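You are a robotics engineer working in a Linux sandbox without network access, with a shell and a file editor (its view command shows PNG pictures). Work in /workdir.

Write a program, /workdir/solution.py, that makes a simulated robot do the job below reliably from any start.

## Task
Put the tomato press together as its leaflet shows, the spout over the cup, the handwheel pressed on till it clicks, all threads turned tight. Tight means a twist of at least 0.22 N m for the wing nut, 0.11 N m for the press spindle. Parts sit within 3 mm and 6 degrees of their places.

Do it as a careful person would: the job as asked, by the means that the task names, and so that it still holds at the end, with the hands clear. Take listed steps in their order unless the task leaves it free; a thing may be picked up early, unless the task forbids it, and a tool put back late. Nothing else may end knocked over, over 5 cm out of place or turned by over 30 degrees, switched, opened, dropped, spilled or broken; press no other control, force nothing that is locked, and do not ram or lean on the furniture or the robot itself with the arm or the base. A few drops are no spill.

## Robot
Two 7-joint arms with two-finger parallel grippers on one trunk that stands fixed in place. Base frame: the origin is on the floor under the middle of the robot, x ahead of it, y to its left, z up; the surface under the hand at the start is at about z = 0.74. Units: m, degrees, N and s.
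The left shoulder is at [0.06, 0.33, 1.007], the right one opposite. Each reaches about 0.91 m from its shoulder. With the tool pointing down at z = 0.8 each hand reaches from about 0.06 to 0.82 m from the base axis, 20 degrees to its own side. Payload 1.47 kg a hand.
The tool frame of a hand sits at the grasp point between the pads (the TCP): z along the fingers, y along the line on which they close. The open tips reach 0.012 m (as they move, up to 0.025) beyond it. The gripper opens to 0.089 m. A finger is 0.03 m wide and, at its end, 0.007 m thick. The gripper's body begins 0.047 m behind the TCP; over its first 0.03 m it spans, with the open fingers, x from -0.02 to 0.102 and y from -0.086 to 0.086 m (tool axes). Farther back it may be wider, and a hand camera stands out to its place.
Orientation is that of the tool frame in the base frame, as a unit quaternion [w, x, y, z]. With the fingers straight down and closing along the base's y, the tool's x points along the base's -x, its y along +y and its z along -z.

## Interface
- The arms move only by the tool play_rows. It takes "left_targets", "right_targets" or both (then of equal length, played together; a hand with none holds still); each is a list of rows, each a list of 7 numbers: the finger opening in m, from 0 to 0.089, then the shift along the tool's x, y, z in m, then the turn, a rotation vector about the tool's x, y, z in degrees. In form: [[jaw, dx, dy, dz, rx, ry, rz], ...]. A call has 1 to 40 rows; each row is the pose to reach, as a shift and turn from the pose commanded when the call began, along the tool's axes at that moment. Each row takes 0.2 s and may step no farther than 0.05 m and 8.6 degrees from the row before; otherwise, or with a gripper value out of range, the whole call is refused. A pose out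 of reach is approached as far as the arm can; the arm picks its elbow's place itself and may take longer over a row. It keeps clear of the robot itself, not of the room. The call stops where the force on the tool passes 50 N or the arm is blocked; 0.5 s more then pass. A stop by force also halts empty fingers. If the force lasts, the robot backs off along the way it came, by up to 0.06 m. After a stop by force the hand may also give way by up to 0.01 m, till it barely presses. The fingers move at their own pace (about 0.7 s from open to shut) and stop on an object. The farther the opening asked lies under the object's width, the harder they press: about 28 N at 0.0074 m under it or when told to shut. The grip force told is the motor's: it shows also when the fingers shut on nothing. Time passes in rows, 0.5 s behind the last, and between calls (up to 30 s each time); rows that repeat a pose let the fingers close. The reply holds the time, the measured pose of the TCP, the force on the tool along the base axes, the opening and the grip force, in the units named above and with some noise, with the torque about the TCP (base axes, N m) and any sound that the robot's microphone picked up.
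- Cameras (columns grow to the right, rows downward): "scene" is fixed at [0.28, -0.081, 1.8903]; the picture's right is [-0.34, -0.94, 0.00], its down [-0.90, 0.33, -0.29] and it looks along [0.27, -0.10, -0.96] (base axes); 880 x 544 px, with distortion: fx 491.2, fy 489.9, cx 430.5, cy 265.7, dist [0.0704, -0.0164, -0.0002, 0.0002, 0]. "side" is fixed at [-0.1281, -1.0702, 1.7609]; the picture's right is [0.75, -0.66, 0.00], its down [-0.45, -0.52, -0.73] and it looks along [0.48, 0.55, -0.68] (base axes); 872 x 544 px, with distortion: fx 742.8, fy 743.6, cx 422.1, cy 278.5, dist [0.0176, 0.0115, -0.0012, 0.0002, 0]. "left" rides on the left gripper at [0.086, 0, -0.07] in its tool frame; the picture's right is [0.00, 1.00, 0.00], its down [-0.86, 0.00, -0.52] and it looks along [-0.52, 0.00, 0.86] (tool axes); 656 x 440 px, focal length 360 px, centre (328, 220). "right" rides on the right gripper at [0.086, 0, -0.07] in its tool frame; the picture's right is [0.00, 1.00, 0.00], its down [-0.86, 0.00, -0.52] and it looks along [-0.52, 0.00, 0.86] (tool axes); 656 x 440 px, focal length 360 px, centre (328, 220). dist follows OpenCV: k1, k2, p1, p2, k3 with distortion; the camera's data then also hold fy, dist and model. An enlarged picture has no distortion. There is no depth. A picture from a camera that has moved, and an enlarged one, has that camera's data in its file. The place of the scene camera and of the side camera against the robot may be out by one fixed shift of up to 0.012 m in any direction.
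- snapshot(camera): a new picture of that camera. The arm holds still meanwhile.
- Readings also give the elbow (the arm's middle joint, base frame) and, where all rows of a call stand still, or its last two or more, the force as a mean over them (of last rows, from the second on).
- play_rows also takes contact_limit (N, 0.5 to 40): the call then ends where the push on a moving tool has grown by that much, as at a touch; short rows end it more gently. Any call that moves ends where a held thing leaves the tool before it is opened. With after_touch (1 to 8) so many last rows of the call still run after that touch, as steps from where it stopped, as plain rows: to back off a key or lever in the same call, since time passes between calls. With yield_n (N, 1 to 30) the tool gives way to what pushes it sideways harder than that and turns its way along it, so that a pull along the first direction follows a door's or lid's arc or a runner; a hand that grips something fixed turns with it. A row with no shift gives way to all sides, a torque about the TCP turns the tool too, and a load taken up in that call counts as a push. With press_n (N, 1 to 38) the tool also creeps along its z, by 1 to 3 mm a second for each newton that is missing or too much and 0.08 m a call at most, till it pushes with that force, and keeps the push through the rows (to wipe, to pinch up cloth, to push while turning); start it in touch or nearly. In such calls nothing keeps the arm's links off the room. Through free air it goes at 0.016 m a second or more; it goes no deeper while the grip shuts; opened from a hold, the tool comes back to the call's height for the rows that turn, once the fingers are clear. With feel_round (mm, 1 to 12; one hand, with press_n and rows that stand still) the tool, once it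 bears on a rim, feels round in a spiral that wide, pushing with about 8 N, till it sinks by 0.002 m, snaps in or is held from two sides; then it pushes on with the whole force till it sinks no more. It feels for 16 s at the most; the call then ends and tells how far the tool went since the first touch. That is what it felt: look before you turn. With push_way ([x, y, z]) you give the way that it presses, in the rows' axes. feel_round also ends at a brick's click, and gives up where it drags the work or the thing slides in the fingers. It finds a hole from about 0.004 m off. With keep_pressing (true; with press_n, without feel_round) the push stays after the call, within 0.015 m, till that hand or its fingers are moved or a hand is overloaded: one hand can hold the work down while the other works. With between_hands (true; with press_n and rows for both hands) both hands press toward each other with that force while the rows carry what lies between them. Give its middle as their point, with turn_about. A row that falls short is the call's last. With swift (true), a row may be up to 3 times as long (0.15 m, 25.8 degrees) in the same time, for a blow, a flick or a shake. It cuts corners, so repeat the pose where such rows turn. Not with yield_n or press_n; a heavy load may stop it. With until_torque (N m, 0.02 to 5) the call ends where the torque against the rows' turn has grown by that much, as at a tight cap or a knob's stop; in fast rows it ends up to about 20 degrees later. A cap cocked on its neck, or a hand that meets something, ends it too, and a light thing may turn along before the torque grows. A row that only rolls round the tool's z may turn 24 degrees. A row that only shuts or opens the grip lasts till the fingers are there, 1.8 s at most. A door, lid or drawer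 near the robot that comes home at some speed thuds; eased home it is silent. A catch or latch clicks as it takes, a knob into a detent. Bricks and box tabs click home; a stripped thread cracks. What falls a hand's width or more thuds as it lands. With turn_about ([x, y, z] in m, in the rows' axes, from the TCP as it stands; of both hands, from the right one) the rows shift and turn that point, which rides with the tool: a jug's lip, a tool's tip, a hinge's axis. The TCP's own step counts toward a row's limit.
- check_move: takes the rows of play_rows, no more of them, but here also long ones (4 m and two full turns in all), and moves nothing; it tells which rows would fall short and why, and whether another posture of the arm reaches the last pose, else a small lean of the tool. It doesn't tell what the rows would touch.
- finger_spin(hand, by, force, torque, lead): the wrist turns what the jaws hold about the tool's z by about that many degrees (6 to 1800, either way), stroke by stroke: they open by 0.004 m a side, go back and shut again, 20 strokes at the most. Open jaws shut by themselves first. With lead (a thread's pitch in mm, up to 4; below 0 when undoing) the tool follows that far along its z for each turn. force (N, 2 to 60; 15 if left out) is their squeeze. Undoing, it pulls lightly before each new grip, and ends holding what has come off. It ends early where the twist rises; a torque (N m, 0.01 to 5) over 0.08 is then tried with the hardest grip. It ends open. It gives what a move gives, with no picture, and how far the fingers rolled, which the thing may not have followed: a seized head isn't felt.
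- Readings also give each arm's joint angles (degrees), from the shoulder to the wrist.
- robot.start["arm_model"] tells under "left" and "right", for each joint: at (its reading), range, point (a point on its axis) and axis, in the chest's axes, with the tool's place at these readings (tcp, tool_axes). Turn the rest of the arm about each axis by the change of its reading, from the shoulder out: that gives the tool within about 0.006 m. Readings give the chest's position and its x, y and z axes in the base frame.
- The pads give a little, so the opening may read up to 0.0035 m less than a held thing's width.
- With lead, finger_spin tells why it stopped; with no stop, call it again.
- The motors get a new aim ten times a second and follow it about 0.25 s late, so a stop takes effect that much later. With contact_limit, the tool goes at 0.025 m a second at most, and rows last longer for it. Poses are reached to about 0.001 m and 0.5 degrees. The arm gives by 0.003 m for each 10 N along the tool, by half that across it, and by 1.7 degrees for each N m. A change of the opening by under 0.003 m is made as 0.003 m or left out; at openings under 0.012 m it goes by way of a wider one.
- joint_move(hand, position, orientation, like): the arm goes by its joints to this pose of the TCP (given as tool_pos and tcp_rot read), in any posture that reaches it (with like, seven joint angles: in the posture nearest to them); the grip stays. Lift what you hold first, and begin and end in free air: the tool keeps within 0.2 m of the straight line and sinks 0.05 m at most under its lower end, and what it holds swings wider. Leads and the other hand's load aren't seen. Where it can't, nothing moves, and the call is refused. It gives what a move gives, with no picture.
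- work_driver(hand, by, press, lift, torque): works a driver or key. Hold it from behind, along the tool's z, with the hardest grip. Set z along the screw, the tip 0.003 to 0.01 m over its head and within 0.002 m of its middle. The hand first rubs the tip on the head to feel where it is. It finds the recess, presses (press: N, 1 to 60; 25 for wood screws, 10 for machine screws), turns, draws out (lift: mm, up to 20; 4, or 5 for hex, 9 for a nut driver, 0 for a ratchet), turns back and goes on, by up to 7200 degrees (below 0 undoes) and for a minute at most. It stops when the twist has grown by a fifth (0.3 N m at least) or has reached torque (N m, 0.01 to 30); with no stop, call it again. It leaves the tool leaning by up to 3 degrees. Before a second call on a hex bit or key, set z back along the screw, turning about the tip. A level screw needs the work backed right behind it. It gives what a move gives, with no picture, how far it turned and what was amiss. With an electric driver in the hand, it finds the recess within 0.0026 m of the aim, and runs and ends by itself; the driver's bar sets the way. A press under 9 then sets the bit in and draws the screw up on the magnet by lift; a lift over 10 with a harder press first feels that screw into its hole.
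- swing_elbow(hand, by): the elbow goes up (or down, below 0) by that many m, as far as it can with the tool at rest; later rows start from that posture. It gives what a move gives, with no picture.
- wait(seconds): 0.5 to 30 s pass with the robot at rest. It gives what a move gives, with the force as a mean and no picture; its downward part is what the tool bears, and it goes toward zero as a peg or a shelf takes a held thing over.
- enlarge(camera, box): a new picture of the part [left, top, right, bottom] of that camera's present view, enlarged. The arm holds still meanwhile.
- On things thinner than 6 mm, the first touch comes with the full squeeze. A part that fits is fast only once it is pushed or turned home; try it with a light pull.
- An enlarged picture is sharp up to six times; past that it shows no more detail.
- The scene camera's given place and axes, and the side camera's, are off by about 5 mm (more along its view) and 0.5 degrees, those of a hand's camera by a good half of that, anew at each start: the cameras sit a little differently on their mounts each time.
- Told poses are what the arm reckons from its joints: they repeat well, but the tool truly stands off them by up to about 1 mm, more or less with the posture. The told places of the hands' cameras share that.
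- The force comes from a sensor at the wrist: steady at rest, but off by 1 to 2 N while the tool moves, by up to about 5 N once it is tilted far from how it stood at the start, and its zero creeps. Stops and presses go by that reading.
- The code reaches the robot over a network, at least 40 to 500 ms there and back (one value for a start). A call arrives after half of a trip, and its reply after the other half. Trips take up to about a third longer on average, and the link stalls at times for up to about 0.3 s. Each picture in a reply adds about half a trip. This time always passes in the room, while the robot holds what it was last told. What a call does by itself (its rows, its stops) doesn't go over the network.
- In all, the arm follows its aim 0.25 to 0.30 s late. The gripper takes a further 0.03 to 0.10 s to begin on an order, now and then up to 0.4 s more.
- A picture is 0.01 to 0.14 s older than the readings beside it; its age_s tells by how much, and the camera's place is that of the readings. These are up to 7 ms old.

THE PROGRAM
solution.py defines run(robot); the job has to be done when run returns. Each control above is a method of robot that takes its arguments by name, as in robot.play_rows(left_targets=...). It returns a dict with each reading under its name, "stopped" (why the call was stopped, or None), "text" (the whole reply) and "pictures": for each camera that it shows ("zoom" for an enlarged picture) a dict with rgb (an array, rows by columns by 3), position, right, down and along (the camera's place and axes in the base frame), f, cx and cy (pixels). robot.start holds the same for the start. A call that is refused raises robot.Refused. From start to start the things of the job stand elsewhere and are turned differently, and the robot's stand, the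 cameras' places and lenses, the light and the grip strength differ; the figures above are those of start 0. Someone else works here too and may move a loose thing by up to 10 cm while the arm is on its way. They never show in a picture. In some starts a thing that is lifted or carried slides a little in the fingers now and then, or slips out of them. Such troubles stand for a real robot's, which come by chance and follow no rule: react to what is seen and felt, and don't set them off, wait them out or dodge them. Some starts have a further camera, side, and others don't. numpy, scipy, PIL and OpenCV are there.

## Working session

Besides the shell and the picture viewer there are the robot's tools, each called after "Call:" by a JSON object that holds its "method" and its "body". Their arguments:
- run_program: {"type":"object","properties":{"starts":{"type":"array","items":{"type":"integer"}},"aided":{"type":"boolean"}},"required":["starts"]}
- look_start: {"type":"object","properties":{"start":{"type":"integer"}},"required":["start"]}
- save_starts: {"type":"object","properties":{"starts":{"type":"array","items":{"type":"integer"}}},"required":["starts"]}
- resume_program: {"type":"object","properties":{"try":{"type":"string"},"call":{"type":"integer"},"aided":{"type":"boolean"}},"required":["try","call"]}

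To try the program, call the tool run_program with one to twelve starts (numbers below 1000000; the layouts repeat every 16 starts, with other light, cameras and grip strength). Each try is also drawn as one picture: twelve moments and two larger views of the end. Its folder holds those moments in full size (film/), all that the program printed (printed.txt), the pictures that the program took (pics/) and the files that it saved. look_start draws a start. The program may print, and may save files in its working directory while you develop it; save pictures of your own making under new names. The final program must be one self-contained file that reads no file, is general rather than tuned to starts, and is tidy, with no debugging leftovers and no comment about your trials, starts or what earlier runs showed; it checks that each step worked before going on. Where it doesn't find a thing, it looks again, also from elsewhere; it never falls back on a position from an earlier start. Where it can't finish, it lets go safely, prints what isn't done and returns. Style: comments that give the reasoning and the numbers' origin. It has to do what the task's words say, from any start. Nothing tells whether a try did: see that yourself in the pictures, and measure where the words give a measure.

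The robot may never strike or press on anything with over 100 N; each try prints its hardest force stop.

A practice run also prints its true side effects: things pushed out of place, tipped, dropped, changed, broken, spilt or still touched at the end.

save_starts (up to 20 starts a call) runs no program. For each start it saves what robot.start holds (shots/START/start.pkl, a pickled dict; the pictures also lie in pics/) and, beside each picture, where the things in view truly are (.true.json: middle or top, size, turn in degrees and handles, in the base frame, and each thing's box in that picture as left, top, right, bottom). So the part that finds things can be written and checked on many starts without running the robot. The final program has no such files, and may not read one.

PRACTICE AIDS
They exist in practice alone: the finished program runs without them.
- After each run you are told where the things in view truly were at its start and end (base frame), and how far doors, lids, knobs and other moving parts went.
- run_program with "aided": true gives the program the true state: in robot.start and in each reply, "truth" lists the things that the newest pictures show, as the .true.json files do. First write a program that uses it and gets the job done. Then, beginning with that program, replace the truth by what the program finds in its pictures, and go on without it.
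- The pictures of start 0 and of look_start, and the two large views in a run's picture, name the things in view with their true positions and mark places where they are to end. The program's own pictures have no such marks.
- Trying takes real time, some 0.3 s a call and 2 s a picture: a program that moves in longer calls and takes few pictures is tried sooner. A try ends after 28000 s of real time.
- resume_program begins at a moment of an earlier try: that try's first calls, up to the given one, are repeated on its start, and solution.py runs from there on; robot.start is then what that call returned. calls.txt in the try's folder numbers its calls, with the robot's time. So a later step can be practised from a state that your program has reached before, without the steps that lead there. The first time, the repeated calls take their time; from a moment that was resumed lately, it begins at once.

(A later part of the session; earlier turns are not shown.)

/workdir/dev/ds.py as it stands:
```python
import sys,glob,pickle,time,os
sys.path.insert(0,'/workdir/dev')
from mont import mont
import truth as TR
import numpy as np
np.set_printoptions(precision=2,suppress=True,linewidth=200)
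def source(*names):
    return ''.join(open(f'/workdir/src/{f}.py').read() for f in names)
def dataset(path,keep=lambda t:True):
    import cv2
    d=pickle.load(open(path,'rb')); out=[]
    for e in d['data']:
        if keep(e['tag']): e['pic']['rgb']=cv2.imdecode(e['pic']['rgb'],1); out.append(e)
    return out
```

```bash
cd /workdir; cat src/g_find.py; cat dev/harness.py
```

```text
# ---------------------------------------------------------------------------------------------
# What is where on the bench.
# ---------------------------------------------------------------------------------------------
def paint_of(views, kind, frame):
    """'red', 'yellow', 'grey' or 'wood', from the hue of the part's faces against that of the table.

    Measured so, red paint lies over 0.8 in the red channel, the yellow pad under -1.2 in the blue
    one, and steel, white and black have about 0.85 more blue than red; the limits lie halfway."""
    points = apply(frame, kind.face[:, :3])
    hues = np.vstack([sample(view.colour, view.project(points))[view.shows(points)] - view.hand.table_colour
                      for view in views])
    if not len(hues):
        return None
    _, red, blue = np.median(hues, 0)
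    return 'red' if red > 0.55 and blue > -0.8 else 'yellow' if blue < -0.7 else 'grey' if blue - red > 0.3 else 'wood'


def fit_resting(views, kind, frame, reaches):
    """Measure a part that keeps its height and its lean: (pose, share)."""
    middle = apply(frame, kind.middle)
    about_middle = shifted(frame, -middle)
    turns = kind.repeat or lean_of(frame) > 5
    return fit(views, kind.edges, lambda x: upright(*(middle + (x[0], x[1], 0)), x[2] if turns else 0) @ about_middle,
               (5, 5, 8), reaches)


def pad_edges(opening):
    """The end and the far side of both pads, in the tool frame."""
    y, z = opening / 2, tip_length(opening) - 1.25
    return both_sides(line((11, y, z), (-11, y, z), step=0.7), line((-14.45, y, z - 4), (-14.45, y, z - 26), step=0.7))


def fit_camera(hand, views, of_pads):
    """Work out how the camera really sits on the gripper, and return the base's pose in this arm's readings.

    From afar a shift of the camera looks much like a turn, which leaves it up to 1 mm off. The pads
    are near and tell the shift; the turn about them is then found from the base once more."""
    pivot = pose(apply(inv(CAMERA_MOUNT), (0, 0, 0)))
    base, tool = np.eye(4), hand.to_world @ of_pads.told @ inv(CAMERA_MOUNT)

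    def base_for(x):
        hand.mount_error = mount @ pivot @ pose(x[4:7], x[7:]) @ inv(pivot)
        return upright(*x[:4]) @ base

    def tool_for(x):
        hand.mount_error = mount @ pose(x)
        return tool

    mount = hand.mount_error
    base, share = fit(views, BASE.edges, base_for, (5, 5, 2, 1, 4, 4, 4, 0.3, 0.3, 0.3), (9, 7, 7, 5, 4, 3, 2, 1.2, 0.7, 0.5))
    log('calibrated', hand.side, share, base[:3, 3], yaw_of(base), hand.mount_error[:3, 3], turn_vector(hand.mount_error))  #DBG
    mount = hand.mount_error
    _, pad_share = fit([of_pads], pad_edges(of_pads.opening), tool_for, (2, 2, 2), (2, 1.2, 0.7, 0.4, 0.2))
    mount = hand.mount_error
    base, share = fit(views, BASE.edges, base_for, (2, 2, 2, 1, 0.03, 0.03, 0.03, 0.3, 0.3, 0.3))
    log('   with pads', pad_share, share, base[:3, 3], yaw_of(base), hand.mount_error[:3, 3], turn_vector(hand.mount_error))  #DBG
    if share < 0.3 or pad_share < 0.4:
        hand.mount_error = np.eye(4)
        raise Trouble(f'the {hand.side} camera does not make out the base and the fingers')
    return base


class Bench:
    """The things seen so far, and the ways to find them with the hands' cameras."""

    def __init__(self, robot):
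        self.hands = [Hand(robot, side) for side in ('left', 'right')]
        self.parts = []

    def others(self, part):
        return [other for other in self.parts if other is not part]

    def obstacles(self, but=None):
        return Obstacles(self.others(but), ROOM)

    def park(self, hand):
        if norm((hand.pose - hand.home)[:3, 3]) > 20:
            hand.travel(hand.home, self.obstacles())

    def make_room_for(self, hand):
        for other in self.hands:
            if other is not hand:
                self.park(other)

    def find_base(self):
        """Find the base in a wide picture; its frame becomes the world frame."""
        # The wrists may start at the end of their range. They unwind high enough to clear the rods
        # and the leaflet even if the joints' way sinks by the 50 mm that it may.
        for hand in self.hands:
            hand.go(raised(hand.pose, max(0, 350 - hand.pose[2, 3])))
        for hand in self.hands:
            hand.swing_to(hand.home)
        unknown = Obstacles([], [block((280, 2000), (-2000, 2000), (0, 290))])
        for (x, y), hand in itertools.product(((600, 100), (480, 250)), self.hands):
            hand.travel(hand.within_reach(aimed_at((x, y * hand.sign, 500), 0, tool_turn(0, 35))), unknown)
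            view = hand.picture()
            hand.table_colour = np.median(view.colour[::4, ::4], (0, 1))
            sweep = Sweep([view], (x, 0), np.array([350, 500]), 3)
            for score, frame in sweep.peaks(BASE.edges[::2], turned_rests(BASE, np.eye(4))[::2], 3, 60):
                frame, share = fit_resting([view], BASE, frame, (6, 4, 3, 2))
                log('base?', score, share, frame[:3, 3], yaw_of(frame), paint_of([view], BASE, frame))  #DBG
                if score > BASE.score and paint_of([view], BASE, frame) == BASE.paint:
                    for each in self.hands:
                        each.to_world = inv(frame)
                    self.parts = [Part(BASE, np.eye(4), mounted=True)]
                    return
            hand.travel(hand.home, unknown)
        raise Trouble('the base of the press is nowhere to be seen')

    def calibrate(self, hand):
        """Measure the base from six sides; the fits of rod and hole leave about 1 mm for all errors."""
        self.make_room_for(hand)
        target, views = np.array([-20, 0, 100.0]), []
        bearing = hand.bearing(target)
        for yaw, tilt, side in ((0, 0, 0), (-80, 25, 0), (-40, 40, 30), (0, 50, 0), (40, 40, -30), (80, 25, 0)):
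            turn = upright(yaw=side) @ pose(turn=(0, -tilt, 0)) @ tool_turn(yaw - side)
            for more_tilt in range(0, 61, 5):
                tool = aimed_at(target, 340, upright(yaw=bearing) @ pose(turn=(0, -more_tilt, 0)) @ turn)
                if hand.reach_left(tool) > 10:
                    break
            hand.travel(hand.within_reach(raised(tool, max(0, 260 - tool[2, 3]))), self.obstacles())
            hand.go(hand.pose, hold=1)
            views.append(hand.close_up(BASE.edges[:, :3], 12))
            if not yaw and tilt:   # here the black pads stand out against the table
                of_pads = hand.close_up(apply(hand.pose, pad_edges(hand.opening)[:, :3]), 12)
        hand.to_world = inv(fit_camera(hand, views, of_pads)) @ hand.to_world

    def overview(self, hand, shift):
        """Pictures straight down from 450 mm over this hand's half of the work area."""
        self.make_room_for(hand)
        views = []
        for x, y in ((-190, 120), (110, 120), (110, 380), (-190, 380)):
            tool = aimed_at((x + shift[0], y * hand.sign + shift[1], 450), 0, tool_turn(0, 31))
            hand.travel(hand.within_reach(tool), self.obstacles())
            hand.go(hand.pose, hold=1)
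            views += hand.quarters()
        hand.table_colour = np.median([view.colour[::8, ::8].copy() for view in views], (0, 1, 2))
        return views

    def sighting(self, sweep, views, kind, frames, others):
        """The best place in a sweep for a part of this kind that none of `others` takes up, or None."""
        taken = Obstacles(others)
        for score, frame in sweep.peaks(kind.edges[::2], frames, 6, max(12, kind.radius / 3)):
            if score < kind.score:
                break
            middle = apply(frame, kind.middle)
            foot = max(2, apply(frame, outline_balls(kind)[:, :3])[:, 2].min() + 2)
            near = [view for view in views if view.shows(apply(frame, kind.face[:, :3])).any()]
            log(f'    {kind.name} score {score:.2f} at {middle.round()} free {taken.clearance(np.array([[*middle[:2], foot, 0]])):.0f}', near and paint_of(near, kind, frame))  #DBG
            if near and taken.clearance(np.array([[*middle[:2], foot, 0]])) > 0 and paint_of(near, kind, frame) == kind.paint:
                return fit_resting(near, kind, frame, (2.5, 1.5, 1))[0]
        return None

    def survey(self, views):
        """Find in these pictures whatever is not known yet."""
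        fine, coarse = (Sweep(views, (0, 0), WORK_AREA + 20, cell) for cell in (1.25, 2.5))
        for kind in (LEAFLET, RACK, *LOOSE_KINDS):
            for rest in kind.rests:
                while self.lacks(kind):
                    sweep = coarse if kind.radius > 80 else fine
                    frame = self.sighting(sweep, views, kind, turned_rests(kind, rest), self.parts)
                    if frame is None:
                        break
                    self.parts.append(Part(kind, frame, mounted=kind in (LEAFLET, RACK)))
        log('survey', [(p.kind.name, p.middle[:2].round().tolist(), round(yaw_of(p.pose))) for p in self.parts])  #DBG

    def lacks(self, kind):
        return sum(part.kind is kind for part in self.parts) < kind.count

    def take_stock(self, views=None):
        """Find all loose things afresh. If some are not seen, look again from other places."""
        for shift in ((0, 0), (-70, -60), (70, 60)):
            views = views or [view for hand in self.hands for view in self.overview(hand, shift)]
            if shift == (0, 0):
                self.parts = [part for part in self.parts if part.mounted]
            self.survey(views)
            if not any(self.lacks(kind) for kind in (LEAFLET, RACK, *LOOSE_KINDS)):
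                return
            views = None

    def get_bearings(self):
        if not self.parts:
            self.find_base()
        views = []
        for hand in self.hands:
            self.calibrate(hand)
            views += self.overview(hand, (0, 0))
        self.take_stock(views)

    def view_from(self, hand, point, distance, turn):
        """Bring the camera about `distance` from a point, which then lies in the part of the picture
        that the fingers leave free."""
        obstacles, tool = self.obstacles(), aimed_at(point, distance, turn, 8)
        hand.jaws = OPEN
        balls = gripper_balls(OPEN, tip_length(OPEN))
        for rise in range(0, 300, 15):
            goal = hand.within_reach(raised(tool, rise))
            joints = hand.posture(goal)
            if joints is not None and obstacles.clearance(np.vstack([placed_balls(goal, balls), hand.arm_balls(joints)])) > 25:
                break
        hand.travel(goal, obstacles)
        hand.go(hand.pose, hold=1)

    def look_again(self, hand, part, turn):
        """Measure a loose part from close by. If it is not where it was, search as far round as someone
        may have moved it, 100 mm. Tells whether it was found."""
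        kind = part.kind
        for around in (20, 130, 20):
            self.view_from(hand, part.middle, max(175, 2.2 * (kind.radius + around)), turn if around < 100
                           else tool_turn(hand.bearing(part.middle), 20))
            if around < 100:
                views = [hand.close_up(apply(part.pose, kind.edges[:, :3]), around)]
                level = shifted(part.pose, -part.pose[:3, 3] * (1, 1, 0))
                frames = [upright(yaw=yaw) @ level for yaw in ((-6, -3, 0, 3, 6) if kind.repeat else (0,))]
            else:
                views, frames = hand.quarters(), [frame for rest in kind.rests for frame in turned_rests(kind, rest)]
            half = around + kind.radius + norm((part.middle - part.pose[:3, 3])[:2]) + 5
            sweep = Sweep(views, part.pose[:3, 3], half, 2.0 if kind.radius > 80 else 1.0)
            frame = self.sighting(sweep, views, kind, frames, self.others(part))
            if frame is not None:
                log(f'  seen {kind.name} moved by {(apply(frame, kind.middle) - part.middle).round(1)}')  #DBG
                part.pose = frame
                if around < 100:
                    part.pose, share = fit_resting(views, kind, frame, (1, 0.6, 0.4))
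                    log(f'  share {share:.2f} camera off {views[0].off.round(2)}')  #DBG
                    shot(views[0], kind, part.pose, 'look')  #DBG
                    return True
            elif around > 100:
                break
        return False

    def sits(self, hand, part, goal, least_share=0.3):
        """See whether the part sits within 3 mm of `goal`, from up to three sides, and note it if so."""
        kind, middle = part.kind, apply(goal, part.kind.middle)
        for swing in (0, 60, -60):
            self.view_from(hand, middle, max(175, 2.5 * kind.radius), tool_turn(hand.bearing(middle) + swing, 20))
            view = hand.close_up(apply(goal, kind.edges[:, :3]), 8)
            turns = range(0, 180, 10) if kind is NUT else (0,)
            frame, share = max((fit_resting([view], kind, goal @ upright(yaw=turn), (3, 2, 1.2, 0.7, 0.4)) for turn in turns),
                               key=lambda found: found[1])
            log(f' mounted {kind.name} share {share:.2f} off {(frame - goal)[:3, 3].round(1)} yaw {wrap(yaw_of(frame) - yaw_of(goal)):.1f}')  #DBG
            shot(view, kind, frame, 'done')  #DBG
            if share > least_share and norm((frame - goal)[:3, 3]) < 3:
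                part.pose, part.mounted = frame, True
                return True
        return False


import resource, pickle, sys, os, time, traceback
np.set_printoptions(precision=2, suppress=True, linewidth=200)
_T0 = time.time(); _N = [0]; _SH = [0]
def log(*a): print(f'[{_N[0]}]', *[round(float(x), 2) if isinstance(x, (float, np.floating)) else x for x in a], flush=True)
def shot(view, kind, frame, tag):
    im = np.ascontiguousarray(view.rgb[..., ::-1]).copy()
    for x, y in view.project(view.edge_points(kind.edges, frame)[0]): cv2.circle(im, (int(round(x)), int(round(y))), 1, (0, 255, 0), -1)
    cv2.imwrite(f's{_N[0]:04d}_{kind.name.replace(" ", "")}_{tag}.jpg', im)
def note(tag, **kw):
    with open('notes.pkl', 'ab') as f: pickle.dump(dict(tag=tag, call=_N[0], **kw), f)
def meddle(job, move, part, tool): return tool
_view_init = View.__init__
def _noted(s, picture, hand):
    _view_init(s, picture, hand)
    if 'robot' in hand.__dict__ and isinstance(hand.robot, Proxy): note('view', side=hand.side, told=hand.told, opening=hand.opening, to_world=hand.to_world, mount_error=hand.mount_error, table_colour=hand.table_colour, truth=hand.robot.last.get('truth'))
View.__init__ = _noted
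class Proxy:
    def __init__(s, robot): s._r = robot; s.start = dict(robot.start); s.Refused = robot.Refused
    def __getattr__(s, name):
        f = getattr(s._r, name)
        def call(**kw):
            r = f(**kw); _N[0] += 1; s.last = r
            if r.get('heard'): log('HEARD', r['heard'])
            if r.get('truth'): s.truth = r['truth']
            return r
        return call
KINDS = {k.name: k for k in (BASE, LEAFLET, RACK, *LOOSE_KINDS)}
_I = [0]
def save(job, i, extra=None):
    if isinstance(i, int): _I[0] = i
    m = job.in_hand and (job.hands.index(job.in_hand[0].hand), job.parts.index(job.in_hand[1]), job.in_hand[0].grip.__dict__, job.in_hand[0].start, job.in_hand[0].goal, job.in_hand[0].drag)
    st = dict(call=_N[0], step=i, parts=[(p.kind.name, p.pose, p.mounted) for p in job.parts], held=job.held, gripped=job.gripped, extra=extra, index=_I[0], move=m,
              hands=[{k: getattr(h, k) for k in ('to_world', 'mount_error', 'table_colour', 'jaws', 'load', 'focal', 'size')} for h in job.hands])
    pickle.dump(st, open(f'state_{i}.pkl', 'wb')); log(f'STATE {i} call {_N[0]} t {job.hands[0].reply["t"]:.0f}/{job.hands[1].reply["t"]:.0f} cpu {time.process_time():.0f} real {time.time() - _T0:.0f} MB {resource.getrusage(resource.RUSAGE_SELF).ru_maxrss // 1024}')
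def restore(robot, path):
    st = pickle.load(open(path, 'rb')); _N[0] = st['call']
    robot.start['pictures'] = {s: dict(f=360, rgb=np.zeros((440, 656, 3))) for s in ('left', 'right')}
    job = Job(robot); job.parts = [Part(KINDS[n], p, m) for n, p, m in st['parts']]; job.held = st["held"]; job.gripped = st.get("gripped", job.held)
    for h, d in zip(job.hands, st['hands']): h.__dict__.update(d)
    m = st.get('move'); _I[0] = st.get('index', 0)
    if m: job.in_hand = Move(0, job.hands[m[0]], Grip(**m[2]), *m[3:]), job.parts[m[1]]
    return job, st
real_run = run
def run(robot):
    sys.stdout = open('log.txt', 'w'); robot = Proxy(robot); job = None
    try:
        if not RESUME and 'experiment' not in globals(): real_run(robot)
        else:
            if RESUME: job, st = restore(robot, RESUME)
            else: job, st = Job(robot), None; job.get_bearings()
            if 'experiment' in globals(): experiment(job, robot, st)
            else:
                if not isinstance(st['step'], int): job.recover()
                for i in range(st.get('index', st['step']), min(LAST + 1, len(STEPS))):
                    save(job, i); job.do(STEPS[i])
                save(job, i + 1)
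                if i == 15: job.withdraw()
    except Exception as e:
        log('EXC', traceback.format_exc() if not isinstance(e, Trouble) else e)
        if job: save(job, 'end')
    log('END real', time.time() - _T0, 'cpu', time.process_time())
    sys.stdout.close(); sys.stdout = sys.__stdout__
```

```bash
cd /workdir; cat dev/lg.sh dev/sum.sh; echo; cat dev/off.py; dev/lg.sh 025_start66 9 'score|camera off|survey|start ' | head -50
```

```text
#!/bin/bash
# lg.sh run_dir from_state [grep -v pattern]
awk -v s="STATE $2 " 'index($0,s){f=1} f' /workdir/runs/$1/log.txt | grep -Ev "${3:-zzzz}" | sed -e 's/stopped in row/SR/; s/ (\(left\|right\) hand): the force on the tool changed.*/ touch/' -e 's/  */ /g' | cut -c1-170
#!/bin/bash
for d in /workdir/runs/$1_start*; do echo "== ${d##*_}"; grep -E 'TROUBLE|HEARD|Giving|END|EXC|Error|left the tool|put together' $d/log.txt | sed 's/stopped in row/SR/; s/  */ /g' | cut -c1-130; awk '/held slide/{if ($4>2.5||$4<-2.5) printf "slide%s%s ", $1,$4} / rub /{r++} /seen.*moved/{s=$0; sub(/.*by \[/,"",s); split(s,a," "); if (a[1]^2+a[2]^2>25) printf "moved%s%s(%.0f) ", $1,$3,sqrt(a[1]^2+a[2]^2)} /tight True/{printf "tight(%s) ", $5} END{print "rubs",r+0}' $d/log.txt; done

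"""Offline access to a run's pictures as Views."""
import sys; sys.path.insert(0,'/workdir/dev')
from ds import *
import json, resource
exec(source('a_math','b_arm','c_vision','d_parts','e_plan','f_hand','g_find','h_job'))
RESUME=None; LAST=99
exec(open('/workdir/dev/harness.py').read())
shot=lambda *a:0
class R:
    start=pickle.load(open('/workdir/shots/0/start.pkl','rb')); Refused=RuntimeError
def load_state(run, n): return restore(R, f'/workdir/runs/{run}/state_{n}.pkl')
def pic(run, n):
    f=sorted(glob.glob(f'/workdir/runs/{run}/pics/{n:03d}_*.png'))[0]
    p=json.load(open(f[:-3]+'json')); p['rgb']=cv2.imread(f)[...,::-1].copy(); return p
def view_of(run, n, hand, opening=89.):
    p=pic(run,n)
    ax=np.array([p['right'],p['down'],p['along']]).T
    hand.told=pose(from_metres(p['position']),Rotation.from_matrix(ax).as_matrix())@inv(CAMERA_MOUNT); hand.opening=opening
    return View(p,hand)
def mem(tag): print(tag,'peak MB',resource.getrusage(resource.RUSAGE_SELF).ru_maxrss//1024,'cpu %.0f'%time.process_time(),flush=True)
def pic_numbers(run):
    """call number -> picture file number"""
    calls=[int(l.split()[0]) for l in open(f'/workdir/runs/{run}/calls.txt') if l.split()[-1] in('enlarge','snapshot')]
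    nums=sorted(int(os.path.basename(f).split('_')[0]) for f in glob.glob(f'/workdir/runs/{run}/pics/*.png'))
    nums=[n for n in nums if n]
    return dict(zip(calls[len(calls)-len(nums):],nums))
def survey_views(run, job):
    m=pic_numbers(run); c=sorted(m); quart=[x for x in c if x<95 and (x+1 in m or x-1 in m)]
    return [view_of(run,m[x],job.hands[i>=16]) for i,x in enumerate(quart[:32])]
def notes(run):
    out=[]
    with open(f'/workdir/runs/{run}/notes.pkl','rb') as f:
        while True:
            try: out.append(pickle.load(f))
            except EOFError: return out
class FakeHand: pass
def noted_view(run, n, m):
    h=FakeHand(); h.__dict__.update({k:n[k] for k in('side','told','opening','to_world','mount_error','table_colour')})
    return View(pic(run,m[n['call']]),h)
def held_cases(runs):
    for run in runs:
        m=pic_numbers(run); up=0; v=None
        for n in notes(run):
            if n['tag']=='view': v=n
            if n['tag']=='meddle': up=n['up']
            if n['tag']=='held': yield run,n,up,(lambda v=v,m=m,run=run: noted_view(run,v,m))
RUNS24=[f'024_start{s}' for s in (49,50,52,53,54,57,58,60,61,63)]
def overlay(view, edges, frames, label='', gamma=0.7):
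    im=(255*(view.rgb[...,::-1]/255.)**gamma).astype(np.uint8).copy()
    for frame,col in zip(frames,((0,255,0),(0,0,255),(255,255,0))):
        for x,y in view.project(view.edge_points(edges,frame)[0]): cv2.circle(im,(int(round(x)),int(round(y))),1,col,-1)
    cv2.putText(im,label,(4,16),0,0.55,(255,255,0),1); return im
def grid(ims,cols,w=500):
    ims=[cv2.resize(i,(w,int(w*0.67)),interpolation=cv2.INTER_AREA) for i in ims]; ims+=[0*ims[0]]*(-len(ims)%cols)
    cv2.imwrite('/workdir/pics/m.png',np.vstack([np.hstack(ims[i:i+cols]) for i in range(0,len(ims),cols)]))
[375] STATE 9 call 375 t 88/748 cpu 43 real 697 MB 313
[375] plan crossbeam right cost 2.1 tilt 10/10 at [-0. -3. 28.] goal [ 0. 0. 188.]
[376] travel right [124. -52. 217.] top 268 lack 0 miss [-0.3 0.2 -0.6] slack 14 elbow 382/418 armroom 193 q7 -101
[378] seen crossbeam moved by [-0.1 0.1 0. ]
[380] travel right [124. -49. 63.] top 216 lack 0 miss [ 0.2 -0.1 0.2] slack 42 elbow 341/398 armroom 50 q7 -111
[382] low look share 0.96 shift [-0.1 0. 0. ]
[383] elbow 17 -> 23.87 [-170.2 -54.4 164.8 64.2 25.2 63.6 -97.2] [ -3.4 53.45 7.29 65.1 4.79 60.65 -88. ]
[387] TROUBLE the fingers met something on their way to the crossbeam
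[387] STATE t387 call 387 t 88/776 cpu 44 real 713 MB 313
Trouble: the fingers met something on their way to the crossbeam.
[395] travel right [-370. -326. 360.] top 360 lack 0 miss [-0.5 -1.8 0.6] slack 243 elbow 470/537 armroom 527 q7 38
[397] travel left [-228. 120. 346.] top 395 lack 0 miss [-0.5 -0.1 0.9] slack 153 elbow 557/557 armroom 446 q7 77
[403] travel left [ 56. 131. 346.] top 347 lack 0 miss [ 0.8 -0.5 -0.2] slack 10 elbow 424/437 armroom 299 q7 52
[409] travel left [ 72. 380. 346.] top 346 lack 0 miss [-0.3 0.5 0. ] slack 114 elbow 528/539 armroom 382 q7 40
[415] travel left [-228. 380. 346.] top 346 lack 0 miss [ 0.3 0.2 -0.9] slack 318 elbow 481/521 armroom 425 q7 12
[421] travel left [-369. 795. 360.] top 360 lack 0 miss [-0.5 0.2 0.8] slack 243 elbow 538/537 armroom 461 q7 1
[422] travel right [-228. -120. 346.] top 361 lack 0 miss [ 0. -0.1 0.7] slack 361 elbow 422/479 armroom 445 q7 32
[428] travel right [ 72. -120. 346.] top 346 lack 0 miss [-0.1 -0.1 0.7] slack 142 elbow 525/551 armroom 285 q7 21
[434] travel right [ 72. -380. 346.] top 346 lack 0 miss [ 0.2 0.4 -0. ] slack 77 elbow 472/518 armroom 322 q7 -7
[440] travel right [-228. -380. 346.] top 346 lack 0 miss [-0.4 -0.2 0.6] slack 265 elbow 460/552 armroom 473 q7 -15
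[445] plan crossbeam right cost 2.1 tilt 10/10 at [-0. -3. 28.] goal [ 0. 0. 188.]
[446] travel right [124. -52. 217.] top 346 lack 0 miss [0.1 0.8 1.1] slack 14 elbow 381/418 armroom 201 q7 -69
[448] seen crossbeam moved by [0.1 0.4 0. ]
[450] travel right [124. -49. 63.] top 218 lack 0 miss [ 0.9 0.1 -0.4] slack 42 elbow 337/398 armroom 56 q7 -65
[452] low look share 0.95 shift [ 0.1 -0.2 0. ]
[453] elbow 28 -> 23.2 [-11.4 55.8 20.8 63.8 -7.9 61.7 -81.8] [ -3.05 54.13 6.46 63.84 5.55 61.6 -88. ]
[457] TROUBLE the fingers met something on their way to the crossbeam
[457] STATE t457 call 457 t 832/899 cpu 55 real 812 MB 313
Trouble: the fingers met something on their way to the crossbeam.
[465] travel right [-370. -326. 360.] top 360 lack 0 miss [ 0.8 -0.7 0.6] slack 243 elbow 539/537 armroom 527 q7 -1
[467] travel left [-228. 120. 346.] top 396 lack 0 miss [-1.1 0.2 -0.2] slack 153 elbow 555/557 armroom 445 q7 80
[473] travel left [ 56. 131. 346.] top 346 lack 0 miss [ 0.6 -0. 1.7] slack 10 elbow 421/437 armroom 294 q7 53
[479] travel left [ 72. 380. 346.] top 346 lack 0 miss [0.1 0.3 0.6] slack 114 elbow 517/539 armroom 367 q7 44
[485] travel left [-228. 380. 346.] top 346 lack 0 miss [-0. -0.1 -0.3] slack 318 elbow 499/521 armroom 425 q7 70
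[491] travel left [-369. 795. 360.] top 360 lack 0 miss [-1.7 -0.5 0.4] slack 243 elbow 398/537 armroom 461 q7 55
[492] travel right [-228. -120. 346.] top 361 lack 0 miss [ 0.2 -0.1 1.1] slack 361 elbow 475/479 armroom 445 q7 -20
[498] travel right [ 72. -120. 346.] top 347 lack 0 miss [-0.1 1.4 1.1] slack 142 elbow 550/551 armroom 281 q7 0
[504] travel right [ 72. -380. 346.] top 347 lack 0 miss [1.4 0.1 0.8] slack 77 elbow 515/518 armroom 327 q7 -29
[510] travel right [-228. -380. 346.] top 346 lack 0 miss [-0.4 -0.2 -0.5] slack 265 elbow 555/552 armroom 475 q7 -67
[515] plan crossbeam right cost 2.0 tilt 10/10 at [-0. -3. 28.] goal [ 0. 0. 188.]
[516] travel right [124. -52. 217.] top 345 lack 0 miss [ 2. -0.3 2.5] slack 14 elbow 409/417 armroom 203 q7 -78
[518] seen crossbeam moved by [-0. 0.2 0. ]
[520] travel right [124. -49. 63.] top 220 lack 0 miss [-0.3 -0.4 0.1] slack 42 elbow 386/398 armroom 52 q7 -77
[522] low look share 0.98 shift [0. 0.1 0. ]
[523] elbow 23 -> 22.75 [-13.8 55.9 24.7 64.9 -11.9 61.4 -80. ] [ -3.23 53.49 6.63 65.03 5.2 60.82 -88. ]
[527] TROUBLE the fingers met something on their way to the crossbeam
[527] STATE t527 call 527 t 956/1021 cpu 67 real 916 MB 313
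Trouble: the fingers met something on their way to the crossbeam.
[535] travel right [-370. -326. 360.] top 360 lack 0 miss [ 0.3 -1.3 0.2] slack 243 elbow 539/537 armroom 522 q7 -3
[537] travel left [-228. 120. 346.] top 396 lack 0 miss [-0.9 -0.1 1.1] slack 153 elbow 557/557 armroom 446 q7 72
```

```bash
cd /workdir; dev/lg.sh 025_start76 6 'travel|score|camera off|survey' | head -70; ls runs/025_start76 | head -80
```

```text
[279] STATE 6 call 279 t 471/156 cpu 40 real 489 MB 308
[279] plan pad right cost 3.1 tilt 20/20 at [ 4. 0. 33.] goal [ 0. 0. 164.]
[285] seen pad moved by [ 1.3 -1. 0. ]
[289] low look share 0.82 shift [-0.5 0.8 0. ]
[297] gripped 26.4 (want 26) miss [0.6 0. 0.2] force [-0.7 0.5 -1. ]
[300] start 0 share 0.82 slide 0.1 x [0. 0. 0. 0.1 0. 0.3]
[300] start 4 share 0.74 slide 3.4 x [-0. 0.1 -0. -0.6 0. -0.5]
[300] start 8 share 0.64 slide 7.2 x [-0. 0. -0. -0.8 -0. -0.4]
[300] start 12 share 0.62 slide 12.4 x [ 0. -0.1 0. 0.4 -0. -0.1]
[300] start 16 share 0.68 slide 15.2 x [-0. -0. -0. -0.8 -0. -0.2]
[300] start 20 share 0.45 slide 18.8 x [-0.1 0. -0.1 -1.2 -0. -0.5]
[300] held slide 0.1 width 26.4 F [-0.8 0.6 -1.9]
[304] start 0 share 0.78 slide -0.0 x [ 0. -0. 0. -0. -0. 0.2]
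[304] start 4 share 0.68 slide 3.5 x [-0. 0.1 -0. -0.5 -0. -0.4]
[304] start 8 share 0.59 slide 6.8 x [-0. 0. -0.1 -1.2 -0. -0.7]
[304] start 12 share 0.67 slide 13.6 x [0.1 0. 0.1 1.6 0. 0.3]
[304] start 16 share 0.65 slide 16.0 x [-0. 0.1 -0. -0. 0. 0.3]
[304] start 20 share 0.56 slide 18.2 x [-0.1 0. -0.1 -1.8 -0. -1. ]
[304] held slide -0.0 width 26.4 F [0.7 0. 0.7]
[308] down -> [0.1 0.8 6.6] entry 7.0 F [-0.1 -0.1 1. ] SR 10 touch
[310] start 0 share 0.78 slide 0.0 x [ 0. -0. 0. 0. -0. 0.2]
[310] start 4 share 0.67 slide 3.1 x [-0.1 0.1 -0.1 -0.9 0. -0.6]
[310] start 8 share 0.63 slide 6.9 x [-0.1 -0. -0.1 -1.1 0. -0.7]
[310] start 12 share 0.54 slide 12.8 x [ 0.1 -0. 0.1 0.8 -0. 0.3]
[310] start 16 share 0.62 slide 15.6 x [-0. -0. -0. -0.4 -0. -0.1]
[310] start 20 share 0.41 slide 18.4 x [-0.1 0. -0.1 -1.6 0. -0.7]
[310] held slide 0.0 width 26.4 F [ 0.5 -0.1 1.6]
[311] rub 1.0 -> [0. 0.2 5.6] F [-0.7 -0.3 4.2] aim [-0.1 -0. ] None
[312] down -> [-0.3 0. 5.6] entry 7.0 F [-0.2 -0.1 1.1] SR 7 touch
[313] rub 1.0 -> [-0.3 -0.2 5.3] F [-0.6 -0.2 3.9] aim [-0.2 -0.1] None
[314] down -> [-0. -0.3 5.4] entry 7.0 F [-0.5 -0.5 0.8] SR 7 touch
[315] rub 1.6 -> [0.2 0.4 5.2] F [-0.5 -1. 5.2] aim [-0.2 -0.2] None
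[316] down -> [-0.2 -0.1 5.3] entry 7.0 F [0.2 0. 0.9] SR 7 touch
[317] rub 1.6 -> [-0.2 -0.5 5.2] F [-0.6 -0.5 5. ] aim [-0.3 -0.2] None
[318] down -> [-0.2 -0.7 5.3] entry 7.0 F [-0.4 -0.4 1. ] SR 7 touch
[319] rub 2.4 -> [-0. 0.2 5.2] F [ 0.3 -0.4 4.7] aim [-0.3 -0.3] None
[320] down -> [-1. -0.3 5.2] entry 7.0 F [ 0.5 -0.2 0.8] SR 7 touch
[321] rub 3.2 -> [ 0.5 -0.3 5. ] F [0.2 0. 3.9] aim [-0.2 -0.3] None
[322] down -> [-0.3 -0.6 4.7] entry 7.0 F [ 0.2 -0.4 1.3] SR 7 touch
[323] TROUBLE the pad stops 5 mm over its seat
[323] STATE t323 call 323 t 480/572 cpu 43 real 618 MB 308
Trouble: the pad stops 5 mm over its seat.
[331] start 0 share 0.80 slide 0.2 x [ 0.1 0. 0. 0.2 -0. 0.1]
[331] start 4 share 0.77 slide 3.3 x [-0. 0.1 -0. -0.7 -0. -0.2]
[331] start 8 share 0.63 slide 7.2 x [-0. 0.1 -0. -0.8 0. -0.4]
[331] start 12 share 0.56 slide 13.4 x [ 0.1 -0. 0.1 1.4 0. 0.5]
[331] start 16 share 0.61 slide 16.0 x [-0. -0. -0. -0. -0. 0.2]
[331] start 20 share 0.50 slide 18.7 x [-0.1 0.1 -0.1 -1.3 0. -0.6]
[331] held slide 0.2 width 25.6 F [-0.8 0.6 -1.6]
[333] set down at -0.9
[339] seen pad moved by [ 0.5 -0.9 0. ]
[339] plan pad right cost 2.7 tilt 20/20 at [ 4. 0. 33.] goal [ 0. 0. 164.]
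[344] seen pad moved by [-0.3 -1. 0. ]
[348] low look share 0.88 shift [-0.5 0.9 0. ]
[356] gripped 25.6 (want 26) miss [ 0.3 0. -0.1] force [-0.6 0.2 -1.2]
[359] start 0 share 0.82 slide 0.2 x [-0. 0. -0. 0.2 0. -0.1]
[359] start 4 share 0.67 slide 3.6 x [-0. 0. -0. -0.4 0. -0.1]
[359] start 8 share 0.61 slide 5.1 x [-0.1 0.1 -0.2 -2.9 0. -1.6]
[359] start 12 share 0.63 slide 12.3 x [0. 0. 0. 0.3 0. 0.1]
[359] start 16 share 0.57 slide 15.2 x [-0.1 -0. -0.1 -0.8 0. -0.4]
[359] start 20 share 0.41 slide 19.9 x [-0. -0.1 -0. -0.1 -0. 0.2]
[359] held slide 0.2 width 25.6 F [-0.6 0.6 -1.7]
[363] start 0 share 0.66 slide 0.9 x [ 0. -0.1 0. 0.9 0. 0.6]
[363] start 4 share 0.67 slide 3.6 x [-0. 0.1 -0. -0.4 -0. -0.3]
[363] start 8 share 0.61 slide 9.7 x [ 0.1 -0. 0.1 1.7 -0. 0.4]
[363] start 12 share 0.59 slide 11.3 x [-0.1 0. -0. -0.7 0. 0. ]
[363] start 16 share 0.52 slide 14.7 x [-0.1 -0. -0.1 -1.3 0. -0.4]
[363] start 20 share 0.52 slide 19.4 x [-0. 0. -0. -0.6 0. -0.3]
[363] held slide 0.9 width 25.6 F [0.7 0.2 1. ]
[367] down -> [-0.1 -0. 5. ] entry 7.0 F [-0.1 0.1 1.1] SR 11 touch
calls.txt
film
film.png
log.txt
notes.pkl
pics
printed.txt
s0100_cup_look.jpg
s0104_cup_low.jpg
s0115_cup_held.jpg
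s0118_cup_held.jpg
s0127_cup_done.jpg
s0130_sieve_look.jpg
s0134_sieve_low.jpg
s0145_sieve_held.jpg
s0148_sieve_held.jpg
s0156_sieve_done.jpg
s0159_pan_look.jpg
s0163_pan_low.jpg
s0174_pan_held.jpg
s0177_pan_held.jpg
s0188_pan_done.jpg
s0191_tray_look.jpg
s0195_tray_low.jpg
s0206_tray_held.jpg
s0210_tray_held.jpg
s0219_tray_done.jpg
s0222_basket_look.jpg
s0226_basket_low.jpg
s0236_basket_held.jpg
s0240_basket_held.jpg
s0248_basket_done.jpg
s0251_plate_look.jpg
s0255_plate_low.jpg
s0266_plate_held.jpg
s0269_plate_held.jpg
s0279_plate_done.jpg
s0285_pad_look.jpg
s0289_pad_low.jpg
s0300_pad_held.jpg
s0304_pad_held.jpg
s0310_pad_held.jpg
s0331_pad_held.jpg
s0339_pad_look.jpg
s0344_pad_look.jpg
s0348_pad_low.jpg
s0359_pad_held.jpg
s0363_pad_held.jpg
s0369_pad_held.jpg
s0390_pad_held.jpg
s0398_pad_look.jpg
s0403_pad_look.jpg
s0407_pad_low.jpg
s0418_pad_held.jpg
s0422_pad_held.jpg
s0428_pad_held.jpg
s0449_pad_held.jpg
s0458_pad_look.jpg
s0463_pad_look.jpg
s0467_pad_low.jpg
s0478_pad_held.jpg
s0482_pad_held.jpg
s0488_pad_held.jpg
s0509_pad_held.jpg
s0517_pad_look.jpg
s0522_pad_look.jpg
s0526_pad_low.jpg
s0537_pad_held.jpg
s0541_pad_held.jpg
s0547_pad_held.jpg
s0564_pad_held.jpg
solution.py
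state_0.pkl
state_1.pkl
state_2.pkl
state_3.pkl
state_4.pkl
state_5.pkl
state_6.pkl
state_t323.pkl
```

```bash
cd /workdir; cat dev/mont.py; R=runs/025_start76; python3 dev/mont.py -c 3 -w 600 $R/s0285_pad_look.jpg $R/s0289_pad_low.jpg $R/s0300_pad_held.jpg $R/s0304_pad_held.jpg $R/s0310_pad_held.jpg $R/s0339_pad_look.jpg; cp pics/m.png pics/m1.png; R=runs/025_start66;  python3 dev/mont.py -c 2 -w 800 $R/s0378_crossbeam_look.jpg $R/s0382_crossbeam_low.jpg $R/film/*1[01]*; sed -n 378,395p $R/calls.txt; ls $R/film
```

```text
import sys
from PIL import Image, ImageDraw
import numpy as np
def mont(files,out,cols=2,gain=None,w=None):
    ims=[Image.open(f).convert('RGB') if isinstance(f,str) else Image.fromarray(f) for f in files]
    if w: ims=[i.resize((w,int(i.height*w/i.width)),Image.LANCZOS) for i in ims]
    W=max(i.width for i in ims);H=max(i.height for i in ims)
    M=Image.new('RGB',(W*cols,H*((len(ims)+cols-1)//cols)))
    for k,i in enumerate(ims):
        if gain: i=Image.fromarray((255*(np.array(i)/255.)**gain).astype('uint8'))
        if isinstance(files[k],str): ImageDraw.Draw(i).text((2,2),files[k].split('/')[-1],fill=(0,255,255))
        M.paste(i,((k%cols)*W,(k//cols)*H))
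    M.save(out)
if __name__=='__main__':
    a=sys.argv[1:]; cols=2; gain=None; w=None
    while a[0].startswith('-'):
        if a[0]=='-c': cols=int(a[1])
        if a[0]=='-g': gain=float(a[1])
        if a[0]=='-w': w=int(a[1])
        a=a[2:]
    mont(a,'/workdir/pics/m.png',cols,gain,w)
378 755.5 s enlarge
379 757.8 s play_rows
380 765.5 s play_rows
381 766.8 s play_rows
382 767.2 s enlarge
383 769.4 s swing_elbow
384 770.9 s play_rows
385 772.4 s play_rows
386 773.9 s play_rows
387 775.7 s play_rows
388 777.0 s play_rows
389 778.3 s play_rows
390 780.2 s play_rows
391 781.6 s play_rows
392 783.1 s play_rows
393 785.0 s play_rows
394 791.1 s play_rows
395 794.6 s play_rows
00_0s.png
01_41s.png
02_93s.png
03_132s.png
04_211s.png
05_298s.png
06_461s.png
07_635s.png
08_782s.png
09_925s.png
10_1139s.png
11_1276s.png
```

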